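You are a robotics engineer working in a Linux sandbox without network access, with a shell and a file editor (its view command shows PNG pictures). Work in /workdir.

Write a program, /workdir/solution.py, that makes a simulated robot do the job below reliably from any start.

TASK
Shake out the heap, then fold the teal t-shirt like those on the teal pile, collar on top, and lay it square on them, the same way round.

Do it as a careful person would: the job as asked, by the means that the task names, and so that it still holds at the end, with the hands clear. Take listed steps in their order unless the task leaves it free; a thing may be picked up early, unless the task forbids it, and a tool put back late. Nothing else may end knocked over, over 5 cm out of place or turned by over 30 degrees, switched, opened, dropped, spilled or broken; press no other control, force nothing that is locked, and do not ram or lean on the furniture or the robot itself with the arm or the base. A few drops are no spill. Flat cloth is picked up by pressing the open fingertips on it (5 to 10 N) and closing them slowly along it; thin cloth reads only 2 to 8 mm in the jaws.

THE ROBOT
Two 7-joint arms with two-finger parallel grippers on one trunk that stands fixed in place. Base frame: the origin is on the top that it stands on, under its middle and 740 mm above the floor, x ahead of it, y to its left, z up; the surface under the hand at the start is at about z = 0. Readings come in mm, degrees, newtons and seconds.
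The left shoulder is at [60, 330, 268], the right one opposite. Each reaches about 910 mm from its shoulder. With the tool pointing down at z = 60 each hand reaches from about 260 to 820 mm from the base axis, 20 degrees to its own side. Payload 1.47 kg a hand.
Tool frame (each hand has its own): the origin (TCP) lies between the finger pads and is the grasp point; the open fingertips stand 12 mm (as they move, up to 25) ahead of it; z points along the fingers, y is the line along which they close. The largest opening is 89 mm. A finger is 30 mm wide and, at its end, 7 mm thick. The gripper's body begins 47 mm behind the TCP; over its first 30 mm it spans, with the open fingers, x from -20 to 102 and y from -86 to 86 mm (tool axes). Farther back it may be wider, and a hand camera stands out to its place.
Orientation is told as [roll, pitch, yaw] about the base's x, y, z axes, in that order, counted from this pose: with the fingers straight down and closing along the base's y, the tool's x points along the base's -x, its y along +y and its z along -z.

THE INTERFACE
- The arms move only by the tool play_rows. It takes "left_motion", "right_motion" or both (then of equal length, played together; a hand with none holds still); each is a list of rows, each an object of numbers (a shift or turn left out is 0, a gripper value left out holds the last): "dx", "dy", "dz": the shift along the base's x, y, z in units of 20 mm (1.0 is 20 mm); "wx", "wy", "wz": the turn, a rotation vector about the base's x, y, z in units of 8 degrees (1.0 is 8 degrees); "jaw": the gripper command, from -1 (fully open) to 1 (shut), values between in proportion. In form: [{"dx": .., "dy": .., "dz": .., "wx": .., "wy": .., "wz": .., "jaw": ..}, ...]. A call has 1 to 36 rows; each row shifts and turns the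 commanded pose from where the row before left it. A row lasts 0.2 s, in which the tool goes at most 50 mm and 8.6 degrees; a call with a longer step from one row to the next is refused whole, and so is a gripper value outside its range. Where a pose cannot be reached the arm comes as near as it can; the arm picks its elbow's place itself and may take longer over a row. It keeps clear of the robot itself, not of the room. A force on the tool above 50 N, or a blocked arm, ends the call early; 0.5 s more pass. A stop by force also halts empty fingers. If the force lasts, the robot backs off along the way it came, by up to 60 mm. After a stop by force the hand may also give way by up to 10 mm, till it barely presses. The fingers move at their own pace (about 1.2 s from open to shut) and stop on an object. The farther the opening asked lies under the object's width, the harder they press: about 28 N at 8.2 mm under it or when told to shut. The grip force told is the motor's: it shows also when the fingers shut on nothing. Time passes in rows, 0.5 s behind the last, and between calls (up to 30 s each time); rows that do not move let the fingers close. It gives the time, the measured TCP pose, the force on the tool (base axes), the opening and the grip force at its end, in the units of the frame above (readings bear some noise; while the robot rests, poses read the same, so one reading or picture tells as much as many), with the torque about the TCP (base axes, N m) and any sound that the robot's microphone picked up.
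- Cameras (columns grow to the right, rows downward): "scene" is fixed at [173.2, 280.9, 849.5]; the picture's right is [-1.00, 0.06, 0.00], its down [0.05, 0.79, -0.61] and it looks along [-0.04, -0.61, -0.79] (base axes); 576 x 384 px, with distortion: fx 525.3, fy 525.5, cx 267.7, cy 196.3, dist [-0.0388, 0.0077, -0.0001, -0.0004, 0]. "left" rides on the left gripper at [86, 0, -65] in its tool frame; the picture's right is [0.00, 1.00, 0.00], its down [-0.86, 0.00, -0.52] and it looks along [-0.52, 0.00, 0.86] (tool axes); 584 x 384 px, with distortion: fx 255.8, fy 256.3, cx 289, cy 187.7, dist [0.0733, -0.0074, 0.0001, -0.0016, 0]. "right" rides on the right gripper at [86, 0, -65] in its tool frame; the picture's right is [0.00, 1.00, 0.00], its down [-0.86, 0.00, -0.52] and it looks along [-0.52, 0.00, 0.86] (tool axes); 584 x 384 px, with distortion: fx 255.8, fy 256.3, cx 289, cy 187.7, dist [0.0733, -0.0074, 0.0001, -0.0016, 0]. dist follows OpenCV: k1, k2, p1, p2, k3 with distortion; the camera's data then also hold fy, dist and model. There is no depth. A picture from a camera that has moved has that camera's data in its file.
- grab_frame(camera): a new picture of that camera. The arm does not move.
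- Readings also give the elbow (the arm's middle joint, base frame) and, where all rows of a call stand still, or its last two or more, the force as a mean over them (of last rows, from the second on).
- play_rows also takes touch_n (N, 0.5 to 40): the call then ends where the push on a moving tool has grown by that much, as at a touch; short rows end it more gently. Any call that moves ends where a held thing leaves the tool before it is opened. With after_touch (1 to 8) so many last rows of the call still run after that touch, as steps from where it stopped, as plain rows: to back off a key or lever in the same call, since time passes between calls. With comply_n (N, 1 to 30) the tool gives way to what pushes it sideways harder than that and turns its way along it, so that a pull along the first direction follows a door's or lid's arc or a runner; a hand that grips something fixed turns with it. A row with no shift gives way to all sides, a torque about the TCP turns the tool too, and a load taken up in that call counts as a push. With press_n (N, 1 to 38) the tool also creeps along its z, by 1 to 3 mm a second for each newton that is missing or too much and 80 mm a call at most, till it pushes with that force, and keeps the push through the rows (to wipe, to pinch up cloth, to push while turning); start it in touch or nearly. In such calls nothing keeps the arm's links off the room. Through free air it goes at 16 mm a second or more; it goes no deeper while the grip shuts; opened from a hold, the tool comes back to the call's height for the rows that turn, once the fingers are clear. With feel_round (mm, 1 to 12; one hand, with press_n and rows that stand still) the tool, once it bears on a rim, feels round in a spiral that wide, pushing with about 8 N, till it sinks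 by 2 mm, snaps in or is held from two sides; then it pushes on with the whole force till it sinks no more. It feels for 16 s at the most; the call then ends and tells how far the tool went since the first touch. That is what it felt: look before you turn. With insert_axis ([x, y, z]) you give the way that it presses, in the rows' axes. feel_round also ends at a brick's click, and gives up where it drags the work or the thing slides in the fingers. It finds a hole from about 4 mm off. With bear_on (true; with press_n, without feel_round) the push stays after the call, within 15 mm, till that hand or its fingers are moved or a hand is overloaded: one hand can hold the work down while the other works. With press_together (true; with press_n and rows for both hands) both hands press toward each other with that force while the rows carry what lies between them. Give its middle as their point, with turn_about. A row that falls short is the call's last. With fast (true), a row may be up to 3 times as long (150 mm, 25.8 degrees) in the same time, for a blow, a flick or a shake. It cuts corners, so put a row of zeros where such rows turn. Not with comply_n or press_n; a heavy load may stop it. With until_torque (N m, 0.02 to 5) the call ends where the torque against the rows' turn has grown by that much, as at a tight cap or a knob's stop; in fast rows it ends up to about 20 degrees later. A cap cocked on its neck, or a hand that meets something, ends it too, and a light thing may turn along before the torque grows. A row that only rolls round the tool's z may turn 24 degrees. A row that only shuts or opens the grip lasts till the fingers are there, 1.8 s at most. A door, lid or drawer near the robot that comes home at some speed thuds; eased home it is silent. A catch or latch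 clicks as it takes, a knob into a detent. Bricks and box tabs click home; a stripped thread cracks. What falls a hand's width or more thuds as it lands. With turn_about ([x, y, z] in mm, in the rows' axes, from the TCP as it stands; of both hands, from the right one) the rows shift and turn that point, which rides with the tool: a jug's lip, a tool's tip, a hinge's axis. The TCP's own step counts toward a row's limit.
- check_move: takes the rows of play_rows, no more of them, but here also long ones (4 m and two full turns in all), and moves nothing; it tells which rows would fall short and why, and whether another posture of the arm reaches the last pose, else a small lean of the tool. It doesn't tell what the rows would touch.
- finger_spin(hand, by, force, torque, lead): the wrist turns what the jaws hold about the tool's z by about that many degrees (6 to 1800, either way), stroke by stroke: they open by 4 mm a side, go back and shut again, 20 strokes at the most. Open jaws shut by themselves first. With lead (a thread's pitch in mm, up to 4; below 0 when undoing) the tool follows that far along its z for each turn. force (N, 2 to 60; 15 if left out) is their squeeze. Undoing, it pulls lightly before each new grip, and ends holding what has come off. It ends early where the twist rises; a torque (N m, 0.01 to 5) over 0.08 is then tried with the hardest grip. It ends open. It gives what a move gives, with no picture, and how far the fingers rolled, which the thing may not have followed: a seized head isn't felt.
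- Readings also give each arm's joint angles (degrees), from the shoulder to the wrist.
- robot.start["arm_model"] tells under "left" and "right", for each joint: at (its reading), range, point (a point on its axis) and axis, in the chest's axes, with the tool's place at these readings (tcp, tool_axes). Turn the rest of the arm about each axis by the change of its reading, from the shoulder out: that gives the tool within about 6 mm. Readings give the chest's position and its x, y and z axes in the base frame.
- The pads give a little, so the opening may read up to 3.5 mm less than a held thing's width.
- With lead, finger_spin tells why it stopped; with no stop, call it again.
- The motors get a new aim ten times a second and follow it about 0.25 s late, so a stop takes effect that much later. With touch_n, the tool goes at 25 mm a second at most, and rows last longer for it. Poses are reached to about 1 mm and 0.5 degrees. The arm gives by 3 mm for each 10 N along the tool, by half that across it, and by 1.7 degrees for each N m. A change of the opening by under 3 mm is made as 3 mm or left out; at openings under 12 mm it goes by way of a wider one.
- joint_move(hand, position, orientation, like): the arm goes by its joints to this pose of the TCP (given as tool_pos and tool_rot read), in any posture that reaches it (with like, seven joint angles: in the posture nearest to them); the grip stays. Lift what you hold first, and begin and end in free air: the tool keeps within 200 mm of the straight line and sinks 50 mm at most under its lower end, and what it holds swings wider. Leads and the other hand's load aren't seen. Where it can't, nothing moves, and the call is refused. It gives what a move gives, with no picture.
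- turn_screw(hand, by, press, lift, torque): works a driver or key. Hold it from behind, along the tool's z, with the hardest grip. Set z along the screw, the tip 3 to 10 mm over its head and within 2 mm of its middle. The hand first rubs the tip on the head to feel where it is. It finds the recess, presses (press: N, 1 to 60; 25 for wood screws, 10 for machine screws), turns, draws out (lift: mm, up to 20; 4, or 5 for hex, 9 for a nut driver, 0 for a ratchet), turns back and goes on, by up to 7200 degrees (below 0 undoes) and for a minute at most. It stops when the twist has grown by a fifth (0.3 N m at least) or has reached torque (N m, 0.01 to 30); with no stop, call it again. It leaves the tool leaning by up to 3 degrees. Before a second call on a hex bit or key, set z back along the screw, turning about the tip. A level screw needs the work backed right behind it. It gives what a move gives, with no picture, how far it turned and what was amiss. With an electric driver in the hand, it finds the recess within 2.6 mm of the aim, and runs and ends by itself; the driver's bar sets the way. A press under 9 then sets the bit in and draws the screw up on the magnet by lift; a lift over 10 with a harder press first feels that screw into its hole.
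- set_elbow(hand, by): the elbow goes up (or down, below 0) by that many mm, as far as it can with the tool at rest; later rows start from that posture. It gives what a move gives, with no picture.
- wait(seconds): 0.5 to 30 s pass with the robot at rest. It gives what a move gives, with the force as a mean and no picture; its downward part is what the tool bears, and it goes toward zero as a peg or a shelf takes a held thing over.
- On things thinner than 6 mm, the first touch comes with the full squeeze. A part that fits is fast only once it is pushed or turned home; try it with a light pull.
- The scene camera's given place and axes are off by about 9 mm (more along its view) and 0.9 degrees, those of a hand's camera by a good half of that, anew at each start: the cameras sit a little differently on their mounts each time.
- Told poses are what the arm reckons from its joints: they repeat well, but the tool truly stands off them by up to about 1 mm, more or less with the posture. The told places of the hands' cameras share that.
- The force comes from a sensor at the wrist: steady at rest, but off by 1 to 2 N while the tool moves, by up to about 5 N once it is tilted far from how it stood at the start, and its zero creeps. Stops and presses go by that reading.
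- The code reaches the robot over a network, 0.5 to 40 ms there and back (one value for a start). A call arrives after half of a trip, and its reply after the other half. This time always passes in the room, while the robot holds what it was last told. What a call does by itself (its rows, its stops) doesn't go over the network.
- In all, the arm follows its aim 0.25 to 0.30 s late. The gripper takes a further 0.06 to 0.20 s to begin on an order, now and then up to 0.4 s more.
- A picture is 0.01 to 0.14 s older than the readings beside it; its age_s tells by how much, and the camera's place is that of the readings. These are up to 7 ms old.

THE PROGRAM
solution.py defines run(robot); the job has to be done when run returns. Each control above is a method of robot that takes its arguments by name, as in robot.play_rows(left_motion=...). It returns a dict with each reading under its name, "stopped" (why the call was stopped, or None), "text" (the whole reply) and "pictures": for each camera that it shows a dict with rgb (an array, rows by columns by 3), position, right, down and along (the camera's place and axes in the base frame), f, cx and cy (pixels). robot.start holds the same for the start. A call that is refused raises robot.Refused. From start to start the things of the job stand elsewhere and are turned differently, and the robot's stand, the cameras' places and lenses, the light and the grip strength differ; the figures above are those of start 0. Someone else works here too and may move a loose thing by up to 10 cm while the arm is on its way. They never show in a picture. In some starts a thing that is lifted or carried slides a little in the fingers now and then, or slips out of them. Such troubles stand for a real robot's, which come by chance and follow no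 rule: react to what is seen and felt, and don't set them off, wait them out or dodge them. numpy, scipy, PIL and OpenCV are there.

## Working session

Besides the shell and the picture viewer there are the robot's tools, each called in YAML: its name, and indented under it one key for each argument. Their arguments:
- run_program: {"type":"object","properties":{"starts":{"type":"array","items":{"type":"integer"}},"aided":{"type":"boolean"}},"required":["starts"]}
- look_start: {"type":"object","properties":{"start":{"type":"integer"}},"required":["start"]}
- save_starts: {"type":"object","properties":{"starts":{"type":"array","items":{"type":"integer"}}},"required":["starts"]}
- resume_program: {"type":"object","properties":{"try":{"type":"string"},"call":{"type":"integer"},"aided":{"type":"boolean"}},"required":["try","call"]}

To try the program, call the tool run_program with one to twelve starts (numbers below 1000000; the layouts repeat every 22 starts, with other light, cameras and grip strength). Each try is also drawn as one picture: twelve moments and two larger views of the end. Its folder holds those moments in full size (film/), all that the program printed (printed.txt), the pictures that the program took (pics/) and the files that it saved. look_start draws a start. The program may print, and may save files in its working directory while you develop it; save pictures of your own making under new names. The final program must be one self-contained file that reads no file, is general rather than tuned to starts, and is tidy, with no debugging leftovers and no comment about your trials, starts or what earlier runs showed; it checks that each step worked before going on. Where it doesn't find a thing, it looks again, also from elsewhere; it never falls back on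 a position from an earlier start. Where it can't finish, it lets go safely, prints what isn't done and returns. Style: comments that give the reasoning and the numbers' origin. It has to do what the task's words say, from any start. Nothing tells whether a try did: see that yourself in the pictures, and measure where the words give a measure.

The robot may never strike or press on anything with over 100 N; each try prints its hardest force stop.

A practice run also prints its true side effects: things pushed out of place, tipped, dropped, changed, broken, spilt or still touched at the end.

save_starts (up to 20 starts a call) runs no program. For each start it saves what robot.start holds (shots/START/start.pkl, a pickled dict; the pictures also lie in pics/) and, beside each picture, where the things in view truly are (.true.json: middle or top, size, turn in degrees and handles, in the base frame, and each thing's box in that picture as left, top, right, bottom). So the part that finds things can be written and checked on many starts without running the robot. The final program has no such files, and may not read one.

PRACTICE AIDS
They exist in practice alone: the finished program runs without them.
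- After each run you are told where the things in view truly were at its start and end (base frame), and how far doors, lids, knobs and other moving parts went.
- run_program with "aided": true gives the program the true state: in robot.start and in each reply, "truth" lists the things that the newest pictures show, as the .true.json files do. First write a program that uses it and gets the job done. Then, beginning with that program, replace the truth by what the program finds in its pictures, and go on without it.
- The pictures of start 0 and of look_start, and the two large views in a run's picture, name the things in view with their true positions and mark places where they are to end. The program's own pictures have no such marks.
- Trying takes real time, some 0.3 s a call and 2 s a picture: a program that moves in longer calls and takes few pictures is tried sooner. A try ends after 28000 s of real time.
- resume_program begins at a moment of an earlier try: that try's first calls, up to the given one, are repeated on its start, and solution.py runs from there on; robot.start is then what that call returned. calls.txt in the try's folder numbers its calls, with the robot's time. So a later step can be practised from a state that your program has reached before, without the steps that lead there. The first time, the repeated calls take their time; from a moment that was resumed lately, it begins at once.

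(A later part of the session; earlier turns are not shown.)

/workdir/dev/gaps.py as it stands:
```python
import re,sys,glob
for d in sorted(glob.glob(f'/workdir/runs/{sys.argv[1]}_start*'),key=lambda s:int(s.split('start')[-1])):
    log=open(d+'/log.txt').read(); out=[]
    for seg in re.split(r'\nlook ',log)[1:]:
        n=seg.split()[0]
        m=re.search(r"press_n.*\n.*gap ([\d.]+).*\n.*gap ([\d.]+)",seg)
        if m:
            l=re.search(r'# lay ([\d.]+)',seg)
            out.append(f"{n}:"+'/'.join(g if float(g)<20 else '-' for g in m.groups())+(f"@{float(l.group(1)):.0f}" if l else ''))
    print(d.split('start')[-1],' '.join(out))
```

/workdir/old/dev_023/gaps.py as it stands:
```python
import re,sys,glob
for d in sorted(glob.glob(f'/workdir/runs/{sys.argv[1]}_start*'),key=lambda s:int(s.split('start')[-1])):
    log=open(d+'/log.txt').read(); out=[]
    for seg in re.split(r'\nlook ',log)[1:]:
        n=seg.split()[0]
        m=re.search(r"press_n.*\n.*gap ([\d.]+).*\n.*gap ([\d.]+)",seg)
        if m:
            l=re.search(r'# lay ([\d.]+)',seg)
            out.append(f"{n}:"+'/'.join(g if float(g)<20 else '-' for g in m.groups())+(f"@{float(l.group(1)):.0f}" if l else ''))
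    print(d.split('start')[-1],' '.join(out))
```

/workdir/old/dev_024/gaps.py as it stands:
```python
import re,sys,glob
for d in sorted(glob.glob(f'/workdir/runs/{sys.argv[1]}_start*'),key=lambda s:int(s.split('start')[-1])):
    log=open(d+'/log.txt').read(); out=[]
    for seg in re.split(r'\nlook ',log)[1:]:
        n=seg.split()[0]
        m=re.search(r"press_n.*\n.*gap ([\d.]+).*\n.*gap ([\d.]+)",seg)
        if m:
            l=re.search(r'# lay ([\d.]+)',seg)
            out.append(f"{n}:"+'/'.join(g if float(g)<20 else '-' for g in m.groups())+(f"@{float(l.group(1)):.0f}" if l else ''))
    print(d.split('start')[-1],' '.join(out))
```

run_program:
  starts: [0,1,2,3,4,5,6,7,9,10,11,14]
  aided: true

```text
start 0: the program ran to its end; ended at 367 s after 178 calls; force stops 0; side effects: none; picture: runs/024_start0/film.png
truly, at the start (base frame, mm): teal t-shirt middle [170.0, -102.0, 35.0], its own corners (two of the hem, then the upper outer ends) [[195.0, -163.0, 1.0], [147.0, -112.0, 1.0], [180.0, 5.0, 1.0], [209.0, -78.0, 1.0]], the middle of its top edge [191.0, -87.0, 77.0], 17% lying open; towel middle [387.0, 22.0, 27.0], its own corners [[327.0, 22.0, 1.0], [389.0, -48.0, 19.0], [324.0, 0.0, 50.0], [393.0, 145.0, 1.0]], 22% lying open; winder leaflet middle [585.0, -193.0, 133.0], turned -90.0 degrees; box leaflet middle [585.0, 257.0, 133.0], turned -90.0 degrees; folded teal t-shirt middle [84.0, -526.0, 31.0], turned -84.0 degrees; folded teal t-shirt middle [96.0, -517.0, 10.0], turned -86.0 degrees
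truly, at the end (base frame, mm): teal t-shirt middle [257.0, -45.0, 8.0], its own corners (two of the hem, then the upper outer ends) [[92.0, 149.0, 17.0], [215.0, 122.0, 7.0], [375.0, -15.0, 1.0], [109.0, -156.0, 27.0]], the middle of its top edge [359.0, -203.0, 4.0], 57% lying open; winder leaflet middle [585.0, -193.0, 133.0], turned -90.0 degrees; towel middle [390.0, 40.0, 24.0], its own corners [[338.0, 132.0, 1.0], [365.0, 38.0, 1.0], [351.0, 1.0, 32.0], [422.0, 147.0, 1.0]], 24% lying open; folded teal t-shirt middle [84.0, -526.0, 31.0], turned -84.0 degrees; folded teal t-shirt middle [96.0, -517.0, 10.0], turned -86.0 degrees
Not done: the shirt didn't come to lie folded on the pile

start 1: the program ran to its end; ended at 378 s after 184 calls; force stops 0; side effects: none; picture: runs/024_start1/film.png
truly, at the start (base frame, mm): teal t-shirt middle [170.0, -102.0, 35.0], its own corners (two of the hem, then the upper outer ends) [[194.0, -163.0, 1.0], [147.0, -112.0, 1.0], [180.0, 5.0, 1.0], [209.0, -78.0, 1.0]], the middle of its top edge [191.0, -87.0, 77.0], 17% lying open; folded teal t-shirt middle [247.0, -537.0, 31.0], turned -95.0 degrees; towel middle [387.0, 21.0, 27.0], its own corners [[327.0, 22.0, 1.0], [389.0, -48.0, 19.0], [324.0, 0.0, 50.0], [393.0, 145.0, 1.0]], 22% lying open; folded teal t-shirt middle [256.0, -538.0, 10.0], turned -97.0 degrees; winder leaflet middle [585.0, -193.0, 133.0], turned -90.0 degrees
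truly, at the end (base frame, mm): teal t-shirt middle [263.0, 10.0, 8.0], its own corners (two of the hem, then the upper outer ends) [[87.0, -154.0, 27.0], [95.0, 137.0, 24.0], [385.0, 166.0, 1.0], [305.0, -91.0, 1.0]], the middle of its top edge [467.0, -5.0, 2.0], 70% lying open; winder leaflet middle [585.0, -193.0, 133.0], turned -90.0 degrees; folded teal t-shirt middle [247.0, -537.0, 31.0], turned -95.0 degrees; folded teal t-shirt middle [256.0, -538.0, 10.0], turned -97.0 degrees; towel middle [393.0, 34.0, 23.0], its own corners [[316.0, 101.0, 17.0], [374.0, -59.0, 16.0], [360.0, -12.0, 28.0], [424.0, 123.0, 7.0]], 24% lying open
Not done: the shirt didn't come to lie folded on the pile

start 2: the program ran to its end; ended at 389 s after 189 calls; force stops 0; side effects: none; picture: runs/024_start2/film.png
truly, at the start (base frame, mm): teal t-shirt middle [120.0, -152.0, 35.0], its own corners (two of the hem, then the upper outer ends) [[145.0, -213.0, 1.0], [97.0, -162.0, 1.0], [130.0, -45.0, 1.0], [159.0, -128.0, 1.0]], the middle of its top edge [141.0, -137.0, 77.0], 17% lying open; towel middle [337.0, -28.0, 27.0], its own corners [[277.0, -28.0, 1.0], [339.0, -98.0, 19.0], [274.0, -50.0, 50.0], [343.0, 95.0, 1.0]], 22% lying open; winder leaflet middle [535.0, -243.0, 133.0], turned -90.0 degrees; box leaflet middle [535.0, 207.0, 133.0], turned -90.0 degrees; folded teal t-shirt middle [90.0, -528.0, 31.0], turned -88.0 degrees; folded teal t-shirt middle [99.0, -522.0, 10.0], turned -90.0 degrees
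truly, at the end (base frame, mm): teal t-shirt middle [250.0, -9.0, 14.0], its own corners (two of the hem, then the upper outer ends) [[264.0, 77.0, 6.0], [190.0, 213.0, 2.0], [431.0, 100.0, 1.0], [190.0, -227.0, 4.0]], the middle of its top edge [337.0, -155.0, 2.0], 51% lying open; winder leaflet middle [535.0, -243.0, 133.0], turned -90.0 degrees; towel middle [338.0, -5.0, 28.0], its own corners [[328.0, 58.0, 6.0], [294.0, 92.0, 15.0], [285.0, -64.0, 38.0], [386.0, 72.0, 5.0]], 20% lying open; folded teal t-shirt middle [90.0, -528.0, 31.0], turned -88.0 degrees; folded teal t-shirt middle [99.0, -522.0, 10.0], turned -90.0 degrees
Not done: the shirt didn't come to lie folded on the pile

start 3: the program ran to its end; ended at 375 s after 190 calls; force stops 0; side effects: none; picture: runs/024_start3/film.png
truly, at the start (base frame, mm): teal t-shirt middle [210.0, -227.0, 36.0], its own corners (two of the hem, then the upper outer ends) [[137.0, -223.0, 3.0], [222.0, -206.0, 20.0], [226.0, -328.0, 1.0], [156.0, -150.0, 1.0]], the middle of its top edge [303.0, -275.0, 3.0], 17% lying open; towel middle [437.0, -129.0, 27.0], its own corners [[377.0, -128.0, 1.0], [439.0, -198.0, 19.0], [374.0, -150.0, 50.0], [443.0, -5.0, 1.0]], 22% lying open; folded teal t-shirt middle [172.0, -565.0, 31.0], turned -66.0 degrees; folded teal t-shirt middle [180.0, -557.0, 10.0], turned -68.0 degrees; box leaflet middle [635.0, 107.0, 133.0], turned -90.0 degrees; winder leaflet middle [635.0, -343.0, 133.0], turned -90.0 degrees
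truly, at the end (base frame, mm): teal t-shirt middle [263.0, -26.0, 7.0], its own corners (two of the hem, then the upper outer ends) [[459.0, 159.0, 3.0], [479.0, -168.0, 5.0], [211.0, -175.0, 18.0], [163.0, 187.0, 12.0]], the middle of its top edge [269.0, -45.0, 10.0], 65% lying open; towel middle [438.0, -113.0, 23.0], its own corners [[368.0, -56.0, 18.0], [401.0, -80.0, 5.0], [412.0, -136.0, 32.0], [457.0, -8.0, 6.0]], 23% lying open; winder leaflet middle [635.0, -343.0, 133.0], turned -90.0 degrees; folded teal t-shirt middle [172.0, -565.0, 31.0], turned -66.0 degrees; folded teal t-shirt middle [180.0, -557.0, 10.0], turned -68.0 degrees
Not done: the shirt didn't come to lie folded on the pile

start 4: the program crashed; ended at 380 s after 185 calls; force stops 0; side effects: none; picture: runs/024_start4/film.png
truly, at the start (base frame, mm): teal t-shirt middle [210.0, -227.0, 36.0], its own corners (two of the hem, then the upper outer ends) [[137.0, -223.0, 3.0], [222.0, -206.0, 20.0], [226.0, -328.0, 1.0], [156.0, -150.0, 1.0]], the middle of its top edge [303.0, -275.0, 3.0], 17% lying open; box leaflet middle [635.0, 107.0, 133.0], turned -90.0 degrees; towel middle [437.0, -129.0, 27.0], its own corners [[377.0, -128.0, 1.0], [439.0, -198.0, 19.0], [374.0, -150.0, 50.0], [443.0, -5.0, 1.0]], 22% lying open; folded teal t-shirt middle [174.0, -565.0, 31.0], turned -117.0 degrees; folded teal t-shirt middle [184.0, -561.0, 10.0], turned -119.0 degrees; winder leaflet middle [635.0, -343.0, 133.0], turned -90.0 degrees
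truly, at the end (base frame, mm): teal t-shirt middle [218.0, 30.0, 8.0], its own corners (two of the hem, then the upper outer ends) [[435.0, 82.0, 2.0], [338.0, -128.0, 2.0], [83.0, -153.0, 8.0], [268.0, 116.0, 8.0]], the middle of its top edge [109.0, 122.0, 12.0], 67% lying open; towel middle [447.0, -113.0, 18.0], its own corners [[363.0, -65.0, 13.0], [415.0, -191.0, 14.0], [411.0, -143.0, 35.0], [476.0, -21.0, 1.0]], 25% lying open; box leaflet middle [635.0, 107.0, 133.0], turned -90.0 degrees; winder leaflet middle [635.0, -343.0, 133.0], turned -90.0 degrees; folded teal t-shirt middle [174.0, -565.0, 31.0], turned -117.0 degrees; folded teal t-shirt middle [184.0, -561.0, 10.0], turned -119.0 degrees
Not done: the shirt didn't come to lie folded on the pile
Traceback (most recent call last):
  File "/workdir/dev/e_job.py", line 439, in run
    job.return_towel()
    ~~~~~~~~~~~~~~~~^^
  File "/workdir/dev/e_job.py", line 54, in return_towel
    self.move_towel(self.find_towel(self.parking), self.towel_home)
    ~~~~~~~~~~~~~~~^^^^^^^^^^^^^^^^^^^^^^^^^^^^^^^^^^^^^^^^^^^^^^^^
  File "/workdir/dev/e_job.py", line 43, in move_towel
    arms.go({"left": grasp.but(p=at(goal, 170))})
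    ~~~~~~~^^^^^^^^^^^^^^^^^^^^^^^^^^^^^^^^^^^^^^
  File "/workdir/dev/a_base.py", line 253, in go
    raise Trouble("a move ended early: " + (self.reply["stopped"] or "out of reach"))
a_base.Trouble: a move ended early: out of reach

start 5: the program ran to its end; ended at 395 s after 187 calls; force stops 0; side effects: pressed on wallx- with the arm or base; picture: runs/024_start5/film.png
truly, at the start (base frame, mm): teal t-shirt middle [192.0, -15.0, 35.0], its own corners (two of the hem, then the upper outer ends) [[167.0, 45.0, 1.0], [215.0, -6.0, 1.0], [182.0, -123.0, 1.0], [153.0, -39.0, 1.0]], the middle of its top edge [171.0, -31.0, 77.0], 17% lying open; towel middle [437.0, 72.0, 27.0], its own corners [[377.0, 72.0, 1.0], [439.0, 2.0, 19.0], [374.0, 50.0, 50.0], [443.0, 195.0, 1.0]], 22% lying open; winder leaflet middle [635.0, -143.0, 133.0], turned -90.0 degrees; folded teal t-shirt middle [280.0, -420.0, 31.0], turned -66.0 degrees; folded teal t-shirt middle [288.0, -411.0, 10.0], turned -68.0 degrees; box leaflet middle [635.0, 307.0, 133.0], turned -90.0 degrees
truly, at the end (base frame, mm): teal t-shirt middle [269.0, -34.0, 10.0], its own corners (two of the hem, then the upper outer ends) [[391.0, 176.0, 7.0], [179.0, 217.0, 24.0], [358.0, -93.0, 15.0], [381.0, -225.0, 10.0]], the middle of its top edge [168.0, -212.0, 21.0], 49% lying open; folded teal t-shirt middle [280.0, -420.0, 31.0], turned -66.0 degrees; folded teal t-shirt middle [288.0, -411.0, 10.0], turned -68.0 degrees; winder leaflet middle [635.0, -143.0, 133.0], turned -90.0 degrees
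Not done: the shirt didn't come to lie folded on the pile

start 6: the program ran to its end; ended at 358 s after 183 calls; force stops 0; side effects: none; picture: runs/024_start6/film.png
truly, at the start (base frame, mm): teal t-shirt middle [120.0, -152.0, 35.0], its own corners (two of the hem, then the upper outer ends) [[144.0, -213.0, 1.0], [97.0, -162.0, 1.0], [130.0, -45.0, 1.0], [159.0, -128.0, 1.0]], the middle of its top edge [141.0, -137.0, 77.0], 17% lying open; towel middle [337.0, -29.0, 27.0], its own corners [[277.0, -28.0, 1.0], [339.0, -98.0, 19.0], [274.0, -50.0, 50.0], [343.0, 95.0, 1.0]], 22% lying open; winder leaflet middle [535.0, -243.0, 133.0], turned -90.0 degrees; folded teal t-shirt middle [90.0, -571.0, 31.0], turned -80.0 degrees; box leaflet middle [535.0, 207.0, 133.0], turned -90.0 degrees; folded teal t-shirt middle [101.0, -559.0, 10.0], turned -83.0 degrees
truly, at the end (base frame, mm): teal t-shirt middle [196.0, -7.0, 13.0], its own corners (two of the hem, then the upper outer ends) [[202.0, 153.0, 4.0], [242.0, 133.0, 7.0], [128.0, -171.0, 38.0], [305.0, 45.0, 7.0]], the middle of its top edge [231.0, -157.0, 2.0], 44% lying open; winder leaflet middle [535.0, -243.0, 133.0], turned -90.0 degrees; towel middle [341.0, -18.0, 21.0], its own corners [[333.0, 34.0, 1.0], [270.0, -71.0, 16.0], [304.0, -57.0, 23.0], [361.0, 96.0, 11.0]], 22% lying open; folded teal t-shirt middle [90.0, -571.0, 31.0], turned -80.0 degrees
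Not done: the shirt didn't come to lie folded on the pile

start 7: the program ran to its end; ended at 366 s after 207 calls; force stops 0; side effects: pressed on wallx- with the arm or base; picture: runs/024_start7/film.png
truly, at the start (base frame, mm): teal t-shirt middle [192.0, -16.0, 35.0], its own corners (two of the hem, then the upper outer ends) [[168.0, 45.0, 1.0], [215.0, -6.0, 1.0], [182.0, -123.0, 1.0], [153.0, -40.0, 1.0]], the middle of its top edge [171.0, -31.0, 77.0], 17% lying open; box leaflet middle [635.0, 307.0, 133.0], turned -90.0 degrees; towel middle [437.0, 71.0, 27.0], its own corners [[377.0, 72.0, 1.0], [439.0, 2.0, 19.0], [374.0, 50.0, 50.0], [443.0, 195.0, 1.0]], 22% lying open; folded teal t-shirt middle [284.0, -364.0, 31.0], turned -85.0 degrees; winder leaflet middle [635.0, -143.0, 133.0], turned -90.0 degrees; folded teal t-shirt middle [296.0, -355.0, 10.0], turned -88.0 degrees
truly, at the end (base frame, mm): teal t-shirt middle [280.0, 24.0, 9.0], its own corners (two of the hem, then the upper outer ends) [[204.0, 181.0, 6.0], [315.0, 63.0, 3.0], [153.0, -223.0, 7.0], [490.0, 153.0, 7.0]], the middle of its top edge [397.0, -115.0, 2.0], 56% lying open; folded teal t-shirt middle [284.0, -364.0, 31.0], turned -85.0 degrees; folded teal t-shirt middle [296.0, -355.0, 10.0], turned -88.0 degrees; winder leaflet middle [635.0, -143.0, 133.0], turned -90.0 degrees
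Not done: the shirt didn't come to lie folded on the pile

start 9: the program ran to its end; ended at 383 s after 182 calls; force stops 0; side effects: none; picture: runs/024_start9/film.png
truly, at the start (base frame, mm): teal t-shirt middle [210.0, -127.0, 36.0], its own corners (two of the hem, then the upper outer ends) [[137.0, -123.0, 3.0], [222.0, -106.0, 20.0], [226.0, -228.0, 1.0], [156.0, -50.0, 1.0]], the middle of its top edge [303.0, -175.0, 3.0], 17% lying open; towel middle [437.0, -28.0, 27.0], its own corners [[377.0, -28.0, 1.0], [439.0, -98.0, 19.0], [374.0, -50.0, 50.0], [443.0, 95.0, 1.0]], 22% lying open; folded teal t-shirt middle [266.0, -506.0, 31.0], turned -98.0 degrees; box leaflet middle [635.0, 207.0, 133.0], turned -90.0 degrees; winder leaflet middle [635.0, -243.0, 133.0], turned -90.0 degrees; folded teal t-shirt middle [275.0, -510.0, 10.0], turned -100.0 degrees
truly, at the end (base frame, mm): teal t-shirt middle [264.0, -11.0, 7.0], its own corners (two of the hem, then the upper outer ends) [[215.0, 249.0, 2.0], [362.0, 228.0, 2.0], [444.0, -138.0, 7.0], [327.0, -137.0, 14.0]], the middle of its top edge [207.0, -219.0, 2.0], 60% lying open; folded teal t-shirt middle [266.0, -506.0, 31.0], turned -98.0 degrees; folded teal t-shirt middle [275.0, -510.0, 10.0], turned -100.0 degrees; winder leaflet middle [635.0, -243.0, 133.0], turned -90.0 degrees; towel middle [442.0, -17.0, 19.0], its own corners [[379.0, 48.0, 13.0], [411.0, -74.0, 12.0], [399.0, -54.0, 13.0], [460.0, 93.0, 1.0]], 23% lying open
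Not done: the shirt didn't come to lie folded on the pile

start 10: the program ran to its end; ended at 373 s after 185 calls; force stops 0; side effects: none; picture: runs/024_start10/film.png
truly, at the start (base frame, mm): teal t-shirt middle [120.0, -152.0, 35.0], its own corners (two of the hem, then the upper outer ends) [[145.0, -213.0, 1.0], [97.0, -162.0, 1.0], [130.0, -45.0, 1.0], [159.0, -128.0, 1.0]], the middle of its top edge [141.0, -137.0, 77.0], 17% lying open; winder leaflet middle [535.0, -243.0, 133.0], turned -90.0 degrees; towel middle [337.0, -28.0, 27.0], its own corners [[277.0, -28.0, 1.0], [339.0, -98.0, 19.0], [274.0, -50.0, 50.0], [343.0, 95.0, 1.0]], 22% lying open; folded teal t-shirt middle [109.0, -548.0, 31.0], turned -116.0 degrees; folded teal t-shirt middle [119.0, -544.0, 10.0], turned -119.0 degrees; box leaflet middle [535.0, 207.0, 133.0], turned -90.0 degrees
truly, at the end (base frame, mm): teal t-shirt middle [220.0, 4.0, 10.0], its own corners (two of the hem, then the upper outer ends) [[406.0, -208.0, 2.0], [417.0, 112.0, 9.0], [119.0, 158.0, 38.0], [128.0, -160.0, 11.0]], the middle of its top edge [154.0, 106.0, 36.0], 59% lying open; winder leaflet middle [535.0, -243.0, 133.0], turned -90.0 degrees; towel middle [333.0, -10.0, 25.0], its own corners [[306.0, 54.0, 19.0], [281.0, -31.0, 13.0], [304.0, -44.0, 30.0], [362.0, 101.0, 18.0]], 23% lying open; folded teal t-shirt middle [109.0, -548.0, 31.0], turned -116.0 degrees; folded teal t-shirt middle [119.0, -544.0, 10.0], turned -119.0 degrees
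Not done: the shirt didn't come to lie folded on the pile

start 11: the program ran to its end; ended at 377 s after 188 calls; force stops 0; side effects: none; picture: runs/024_start11/film.png
truly, at the start (base frame, mm): teal t-shirt middle [192.0, -116.0, 35.0], its own corners (two of the hem, then the upper outer ends) [[168.0, -55.0, 1.0], [215.0, -106.0, 1.0], [182.0, -223.0, 1.0], [153.0, -140.0, 1.0]], the middle of its top edge [171.0, -131.0, 77.0], 17% lying open; towel middle [437.0, -29.0, 27.0], its own corners [[377.0, -28.0, 1.0], [439.0, -98.0, 19.0], [374.0, -50.0, 50.0], [443.0, 95.0, 1.0]], 22% lying open; folded teal t-shirt middle [266.0, -508.0, 31.0], turned -107.0 degrees; folded teal t-shirt middle [275.0, -508.0, 10.0], turned -110.0 degrees; winder leaflet middle [635.0, -243.0, 133.0], turned -90.0 degrees; box leaflet middle [635.0, 207.0, 133.0], turned -90.0 degrees
truly, at the end (base frame, mm): teal t-shirt middle [302.0, -12.0, 8.0], its own corners (two of the hem, then the upper outer ends) [[335.0, 201.0, 2.0], [221.0, 235.0, 2.0], [301.0, -110.0, 5.0], [261.0, -134.0, 5.0]], the middle of its top edge [322.0, -228.0, 2.0], 54% lying open; folded teal t-shirt middle [266.0, -508.0, 31.0], turned -107.0 degrees; folded teal t-shirt middle [275.0, -508.0, 10.0], turned -110.0 degrees; winder leaflet middle [635.0, -243.0, 133.0], turned -90.0 degrees; towel middle [441.0, -15.0, 20.0], its own corners [[351.0, 48.0, 10.0], [441.0, -76.0, 1.0], [406.0, -40.0, 22.0], [462.0, 74.0, 1.0]], 23% lying open
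Not done: the shirt didn't come to lie folded on the pile

start 14: the program ran to its end; ended at 379 s after 181 calls; force stops 0; side effects: none; picture: runs/024_start14/film.png
truly, at the start (base frame, mm): teal t-shirt middle [210.0, -127.0, 36.0], its own corners (two of the hem, then the upper outer ends) [[137.0, -123.0, 3.0], [222.0, -106.0, 20.0], [226.0, -228.0, 1.0], [156.0, -50.0, 1.0]], the middle of its top edge [303.0, -175.0, 3.0], 17% lying open; folded teal t-shirt middle [243.0, -501.0, 31.0], turned -97.0 degrees; towel middle [437.0, -28.0, 27.0], its own corners [[377.0, -28.0, 1.0], [439.0, -98.0, 19.0], [374.0, -50.0, 50.0], [443.0, 95.0, 1.0]], 22% lying open; folded teal t-shirt middle [252.0, -504.0, 10.0], turned -100.0 degrees; winder leaflet middle [635.0, -243.0, 133.0], turned -90.0 degrees
truly, at the end (base frame, mm): teal t-shirt middle [324.0, -1.0, 8.0], its own corners (two of the hem, then the upper outer ends) [[466.0, 255.0, 2.0], [190.0, 204.0, 8.0], [158.0, -171.0, 24.0], [403.0, -103.0, 1.0]], the middle of its top edge [333.0, -27.0, 2.0], 66% lying open; folded teal t-shirt middle [243.0, -501.0, 31.0], turned -97.0 degrees; folded teal t-shirt middle [252.0, -504.0, 10.0], turned -100.0 degrees; winder leaflet middle [635.0, -243.0, 133.0], turned -90.0 degrees; towel middle [445.0, -12.0, 27.0], its own corners [[372.0, 33.0, 5.0], [360.0, -63.0, 19.0], [413.0, -39.0, 48.0], [470.0, 84.0, 7.0]], 23% lying open
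Not done: the shirt didn't come to lie folded on the pile
```

```bash
cd /workdir; python dev/gaps.py 024; python dev/story.py 024 0,1,2,3 -s 2.4 -c 6
```

```text
0 11:6.9/- 12:6.4/8.4@397 13:6.4/4.3@322 14:8.0/4.3@352 15:6.9/4.3@354 16:6.4/4.3@347 17:4.8/3.6 18:6.0/6.4 19:4.8/- 20:4.1/7.1@433 21:4.3/4.1@323
1 11:6.8/- 12:6.8/7.2@440 13:6.4/4.4@465 14:4.0/4.4@377 15:4.4/4.0@392 16:4.8/4.4 17:4.8/6.0@414 18:4.8/3.6@437 19:4.4/3.6@273 20:4.0/5.2@430 21:4.0/4.4@287
2 11:6.4/- 12:5.9/5.9@446 13:5.9/3.9@478 14:3.9/3.9@374 15:3.9/5.6@282 16:4.5/3.6@382 17:4.8/6.4@350 18:3.9/4.8@431 19:4.5/4.8@461 21:4.5/3.6@522
3 11:6.4/- 12:5.9/6.4@430 13:5.9/4.0@300 14:7.9/3.5@294 15:7.3/4.8@323 17:6.4/4.4@406 18:3.5/4.8@444 19:3.5/4.4@367 20:5.3/4.4@349 21:5.3/7.3@401
4 11:7.2/- 12:6.5/7.2@397 13:6.5/4.3@453 14:4.1/4.3@385 15:4.3/6.7@333 16:4.1/6.5@400 17:4.1/5.3@311 18:5.5/4.8 19:5.3/4.3@448 20:5.3/4.8@487 21:3.6/4.8@318
5 11:6.1/- 12:6.1/5.2@428 13:6.1/4.9@332 14:4.3/5.2@340 15:4.1/4.9@361 16:3.5/6.7@349 18:4.3/- 19:4.3/4.1@478 20:3.5/3.5@274 21:3.5/6.7@464
6 11:6.5/- 12:6.0/6.8@438 13:6.0/4.0@474 14:4.0/4.0@368 15:3.5/4.0@419 16:4.0/3.5@408 17:4.5/5.2@382 18:6.5/4.5@407 19:3.2/- 20:2.8/8.8@344 21:2.8/7.5@345
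7 11:6.3/- 12:6.0/5.1@442 13:4.5/4.8@368 14:3.9/5.1@356 15:4.5/4.5 16:5.1/3.6@416 17:4.8/3.9@488 18:6.3/4.5@399 19:6.3/4.5@438 21:6.0/4.8@471
9 11:6.5/- 12:5.1/5.1@395 13:6.5/4.9@312 14:5.1/5.1@289 15:4.3/5.1@460 17:4.3/4.3@433 18:5.1/4.3@451 19:5.1/4.1@394 20:3.5/4.9 21:6.5/4.1@440
10 11:6.5/- 12:6.1/8.2@429 13:6.1/3.7@477 14:4.1/3.7@370 15:3.1/4.4@352 16:6.5/6.8@338 17:5.1/5.4@391 18:3.7/6.1@344 19:3.7/4.4@307 20:4.4/4.4@345 21:4.8/4.8@320
11 11:-/6.5 12:4.4/6.5@398 13:4.1/4.4@433 14:4.4/4.4@383 15:4.1/4.4@373 16:6.1/6.5@314 18:4.8/5.1@462 19:3.7/4.8@481 20:3.7/5.1@397 21:4.4/4.1
14 11:-/6.8 12:4.8/6.4@453 13:4.8/4.8@341 14:4.0/4.4@299 15:4.0/4.4@374 16:4.4/4.4@466 17:4.0/4.0@272 19:4.0/3.6@502 20:4.0/5.2@500 21:3.6/4.4@363
```

View /workdir/pics/a.png

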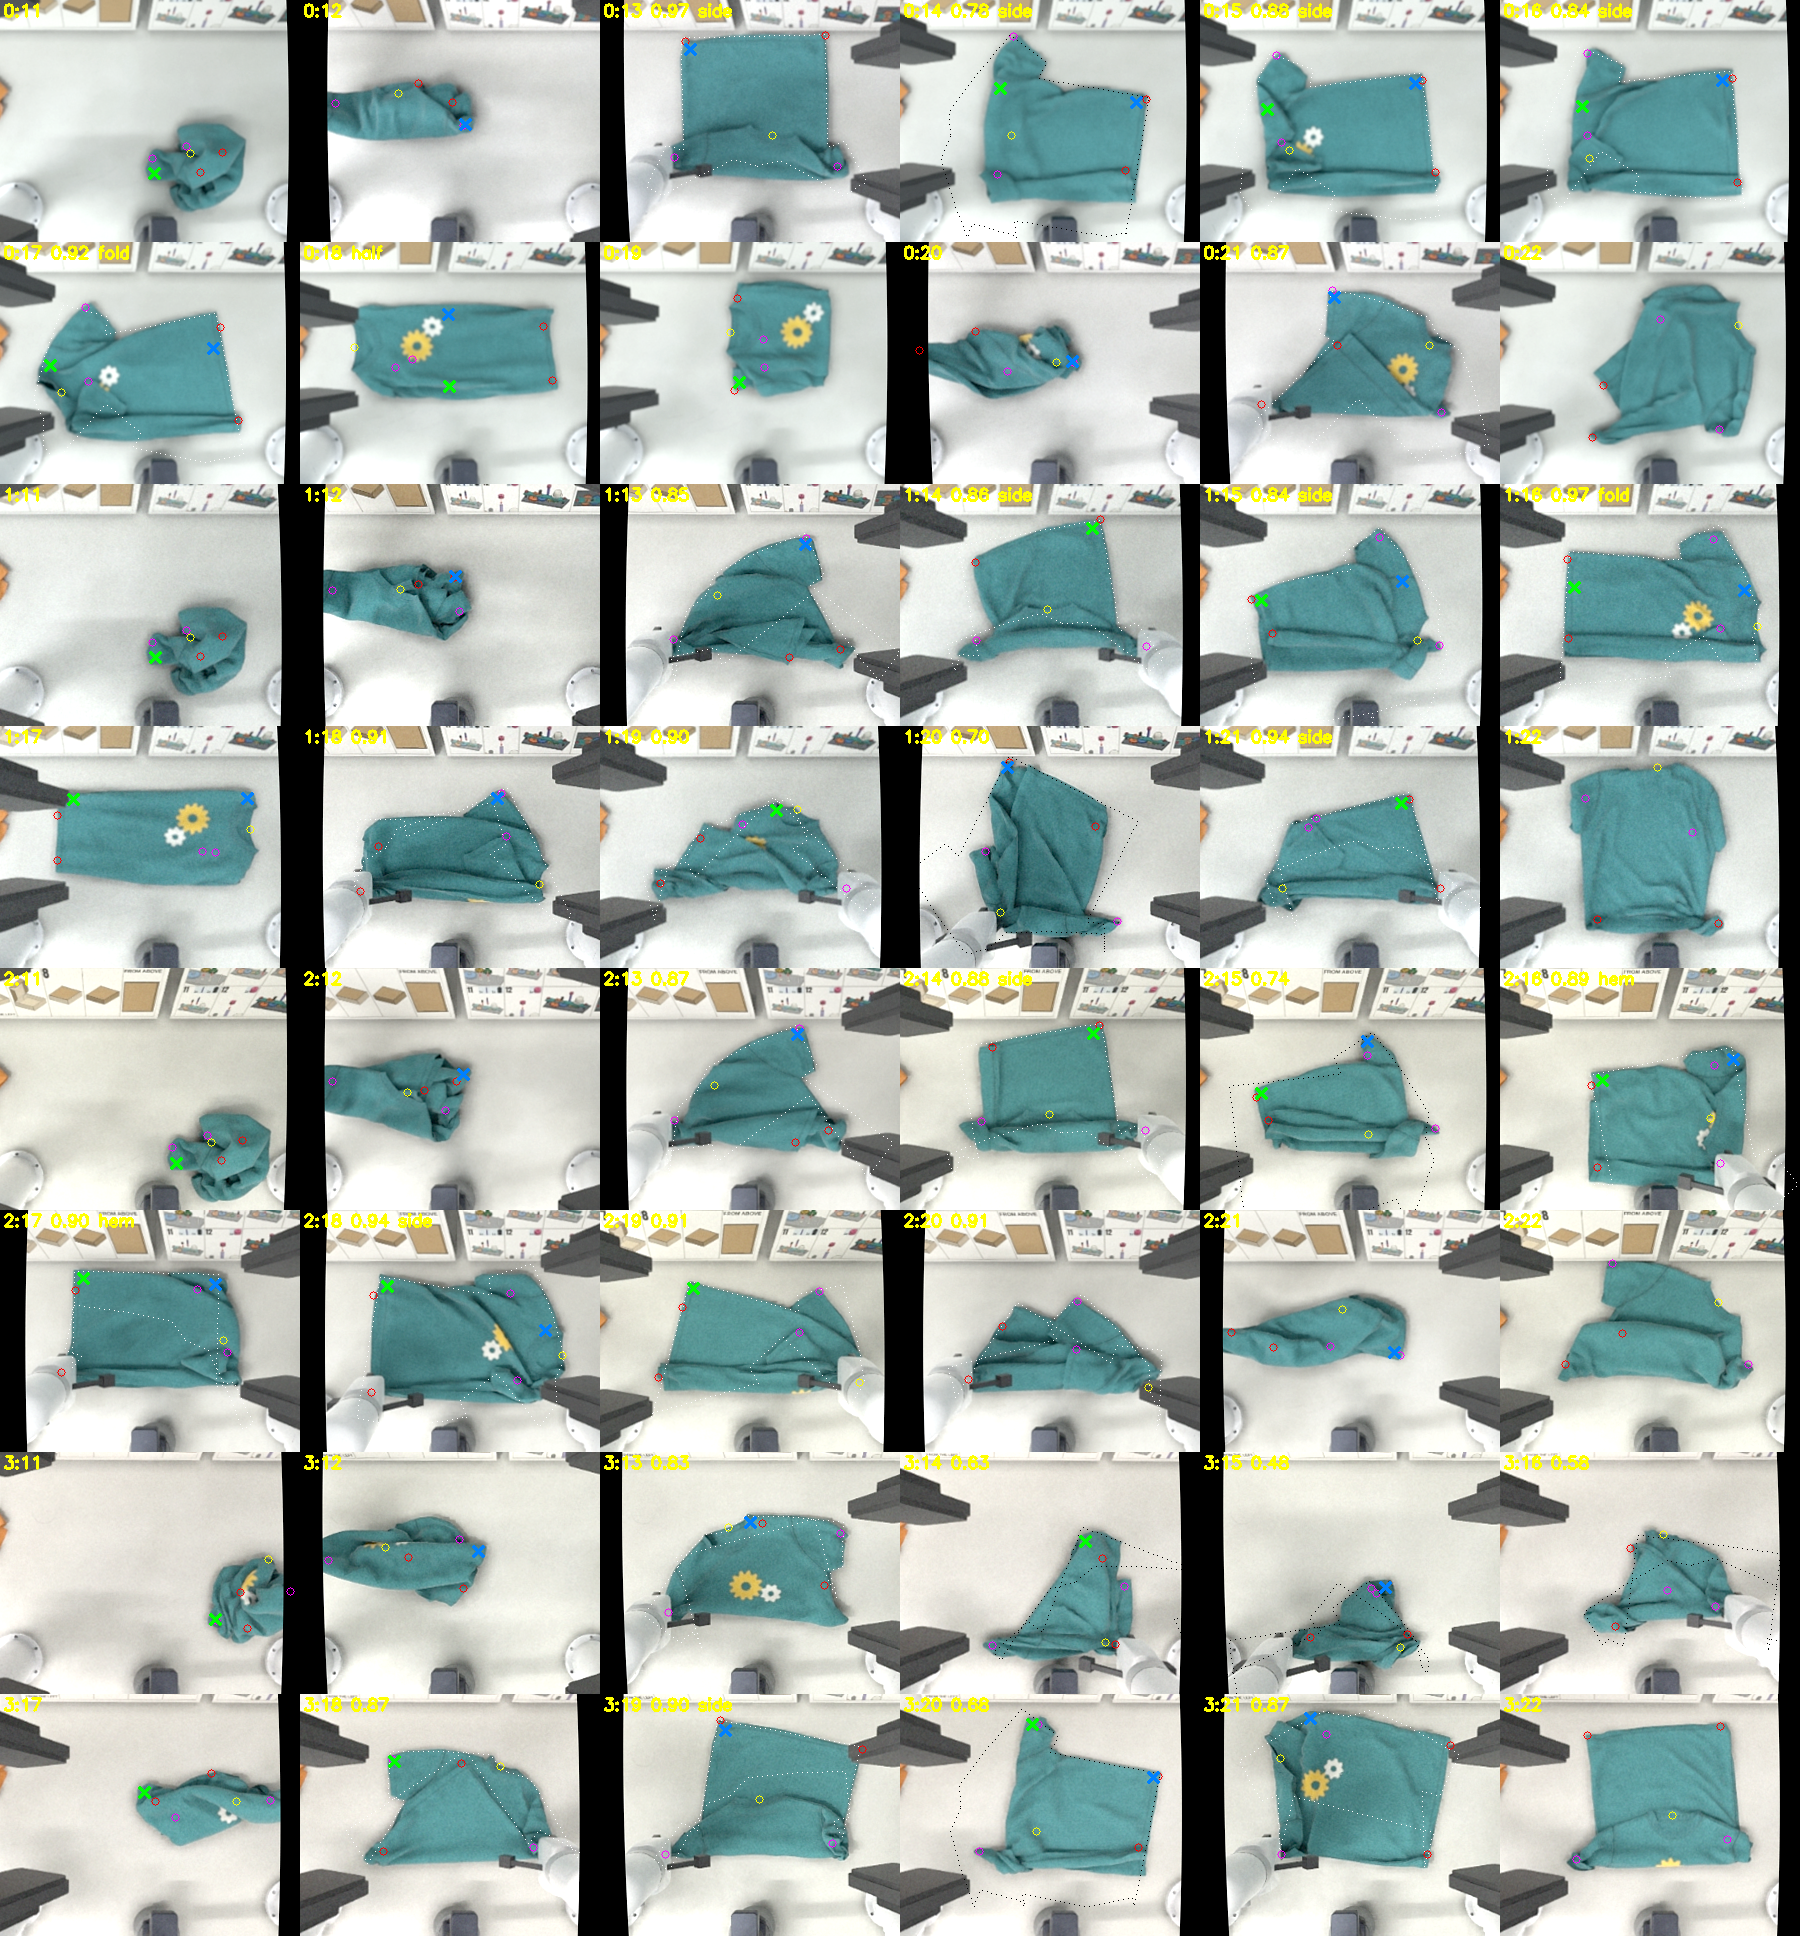

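```bash
cd /workdir; python dev/story.py 024 4,5,6,7 -s 2.4 -c 6; cp pics/a.png pics/b.png;  python dev/story.py 024 9,10,11,14 -s 2.4 -c 6; grep "# block\|trouble\|no plan" runs/024_start*/log.txt | sed 's/runs.024_//; s/.log.txt:#//' | cut -c1-170
```

```text
start0 block <[299.   0.] 90.5 [466. 216.]> fill 0.98 out 10 gear [ 89.8 -13.8] [ 6 83 73 19 42 81]
start0 block <[332. -62.] 89.8 [231. 256.]> fill 0.97 out 10 gear [-39.  -13.3] [ 10 391  75  31  20  78]
start1 block <[275. -14.] -85.6 [453. 286.]> fill 0.90 out 17 gear [ 87.7 -37.7] [ 53 624 123  98  31 222]
start1 block <[295.  -1.] -91.6 [461. 218.]> fill 0.97 out 13 gear [89.8 45.9] [ 18 100  95  30  41 270]
start10 block <[223. -22.] -82.3 [414. 271.]> fill 0.89 out 19 gear [ 93.9 -18.7] [232 507 135 108  62 110]
start11 no plan [('right', array([247.5,  -8.3]), 76, 24)]
start11 block <[288. -34.] -82.6 [439. 330.]> fill 0.85 out 27 gear [ 71.8 -28.7] [117 965 189 146  48 169]
start3 no plan [('left', array([ 334.8, -140.8]), 29, 24)]
start4 block <[297.  -1.] -90.5 [464. 203.]> fill 0.99 out 11 gear [87.2 37.5] [  5  15  81  15  29 221]
start5 trouble a move ended early: stopped in row 16 (right hand): the arm was blocked (forearm on something outside); the commanded pose is now the measured one
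start7 block <[297.  -4.] -91.9 [451. 200.]> fill 0.95 out 14 gear [83.7 23.4] [ 64  41 103  49  11 138]
start7 no plan [('right', array([425.3, 162.8]), 102, 24)]
start7 no plan [('right', array([414., 133.]), 53, 24)]
start9 block <[288. -19.] -84.0 [457. 313.]> fill 0.93 out 30 gear [ 94.3 -18.2] [ 37 832 215  65  64 107]
start9 block <[296.  -6.] -91.3 [467. 216.]> fill 0.99 out 15 gear [88.  49.9] [  7  85 107  14  32 294]
```

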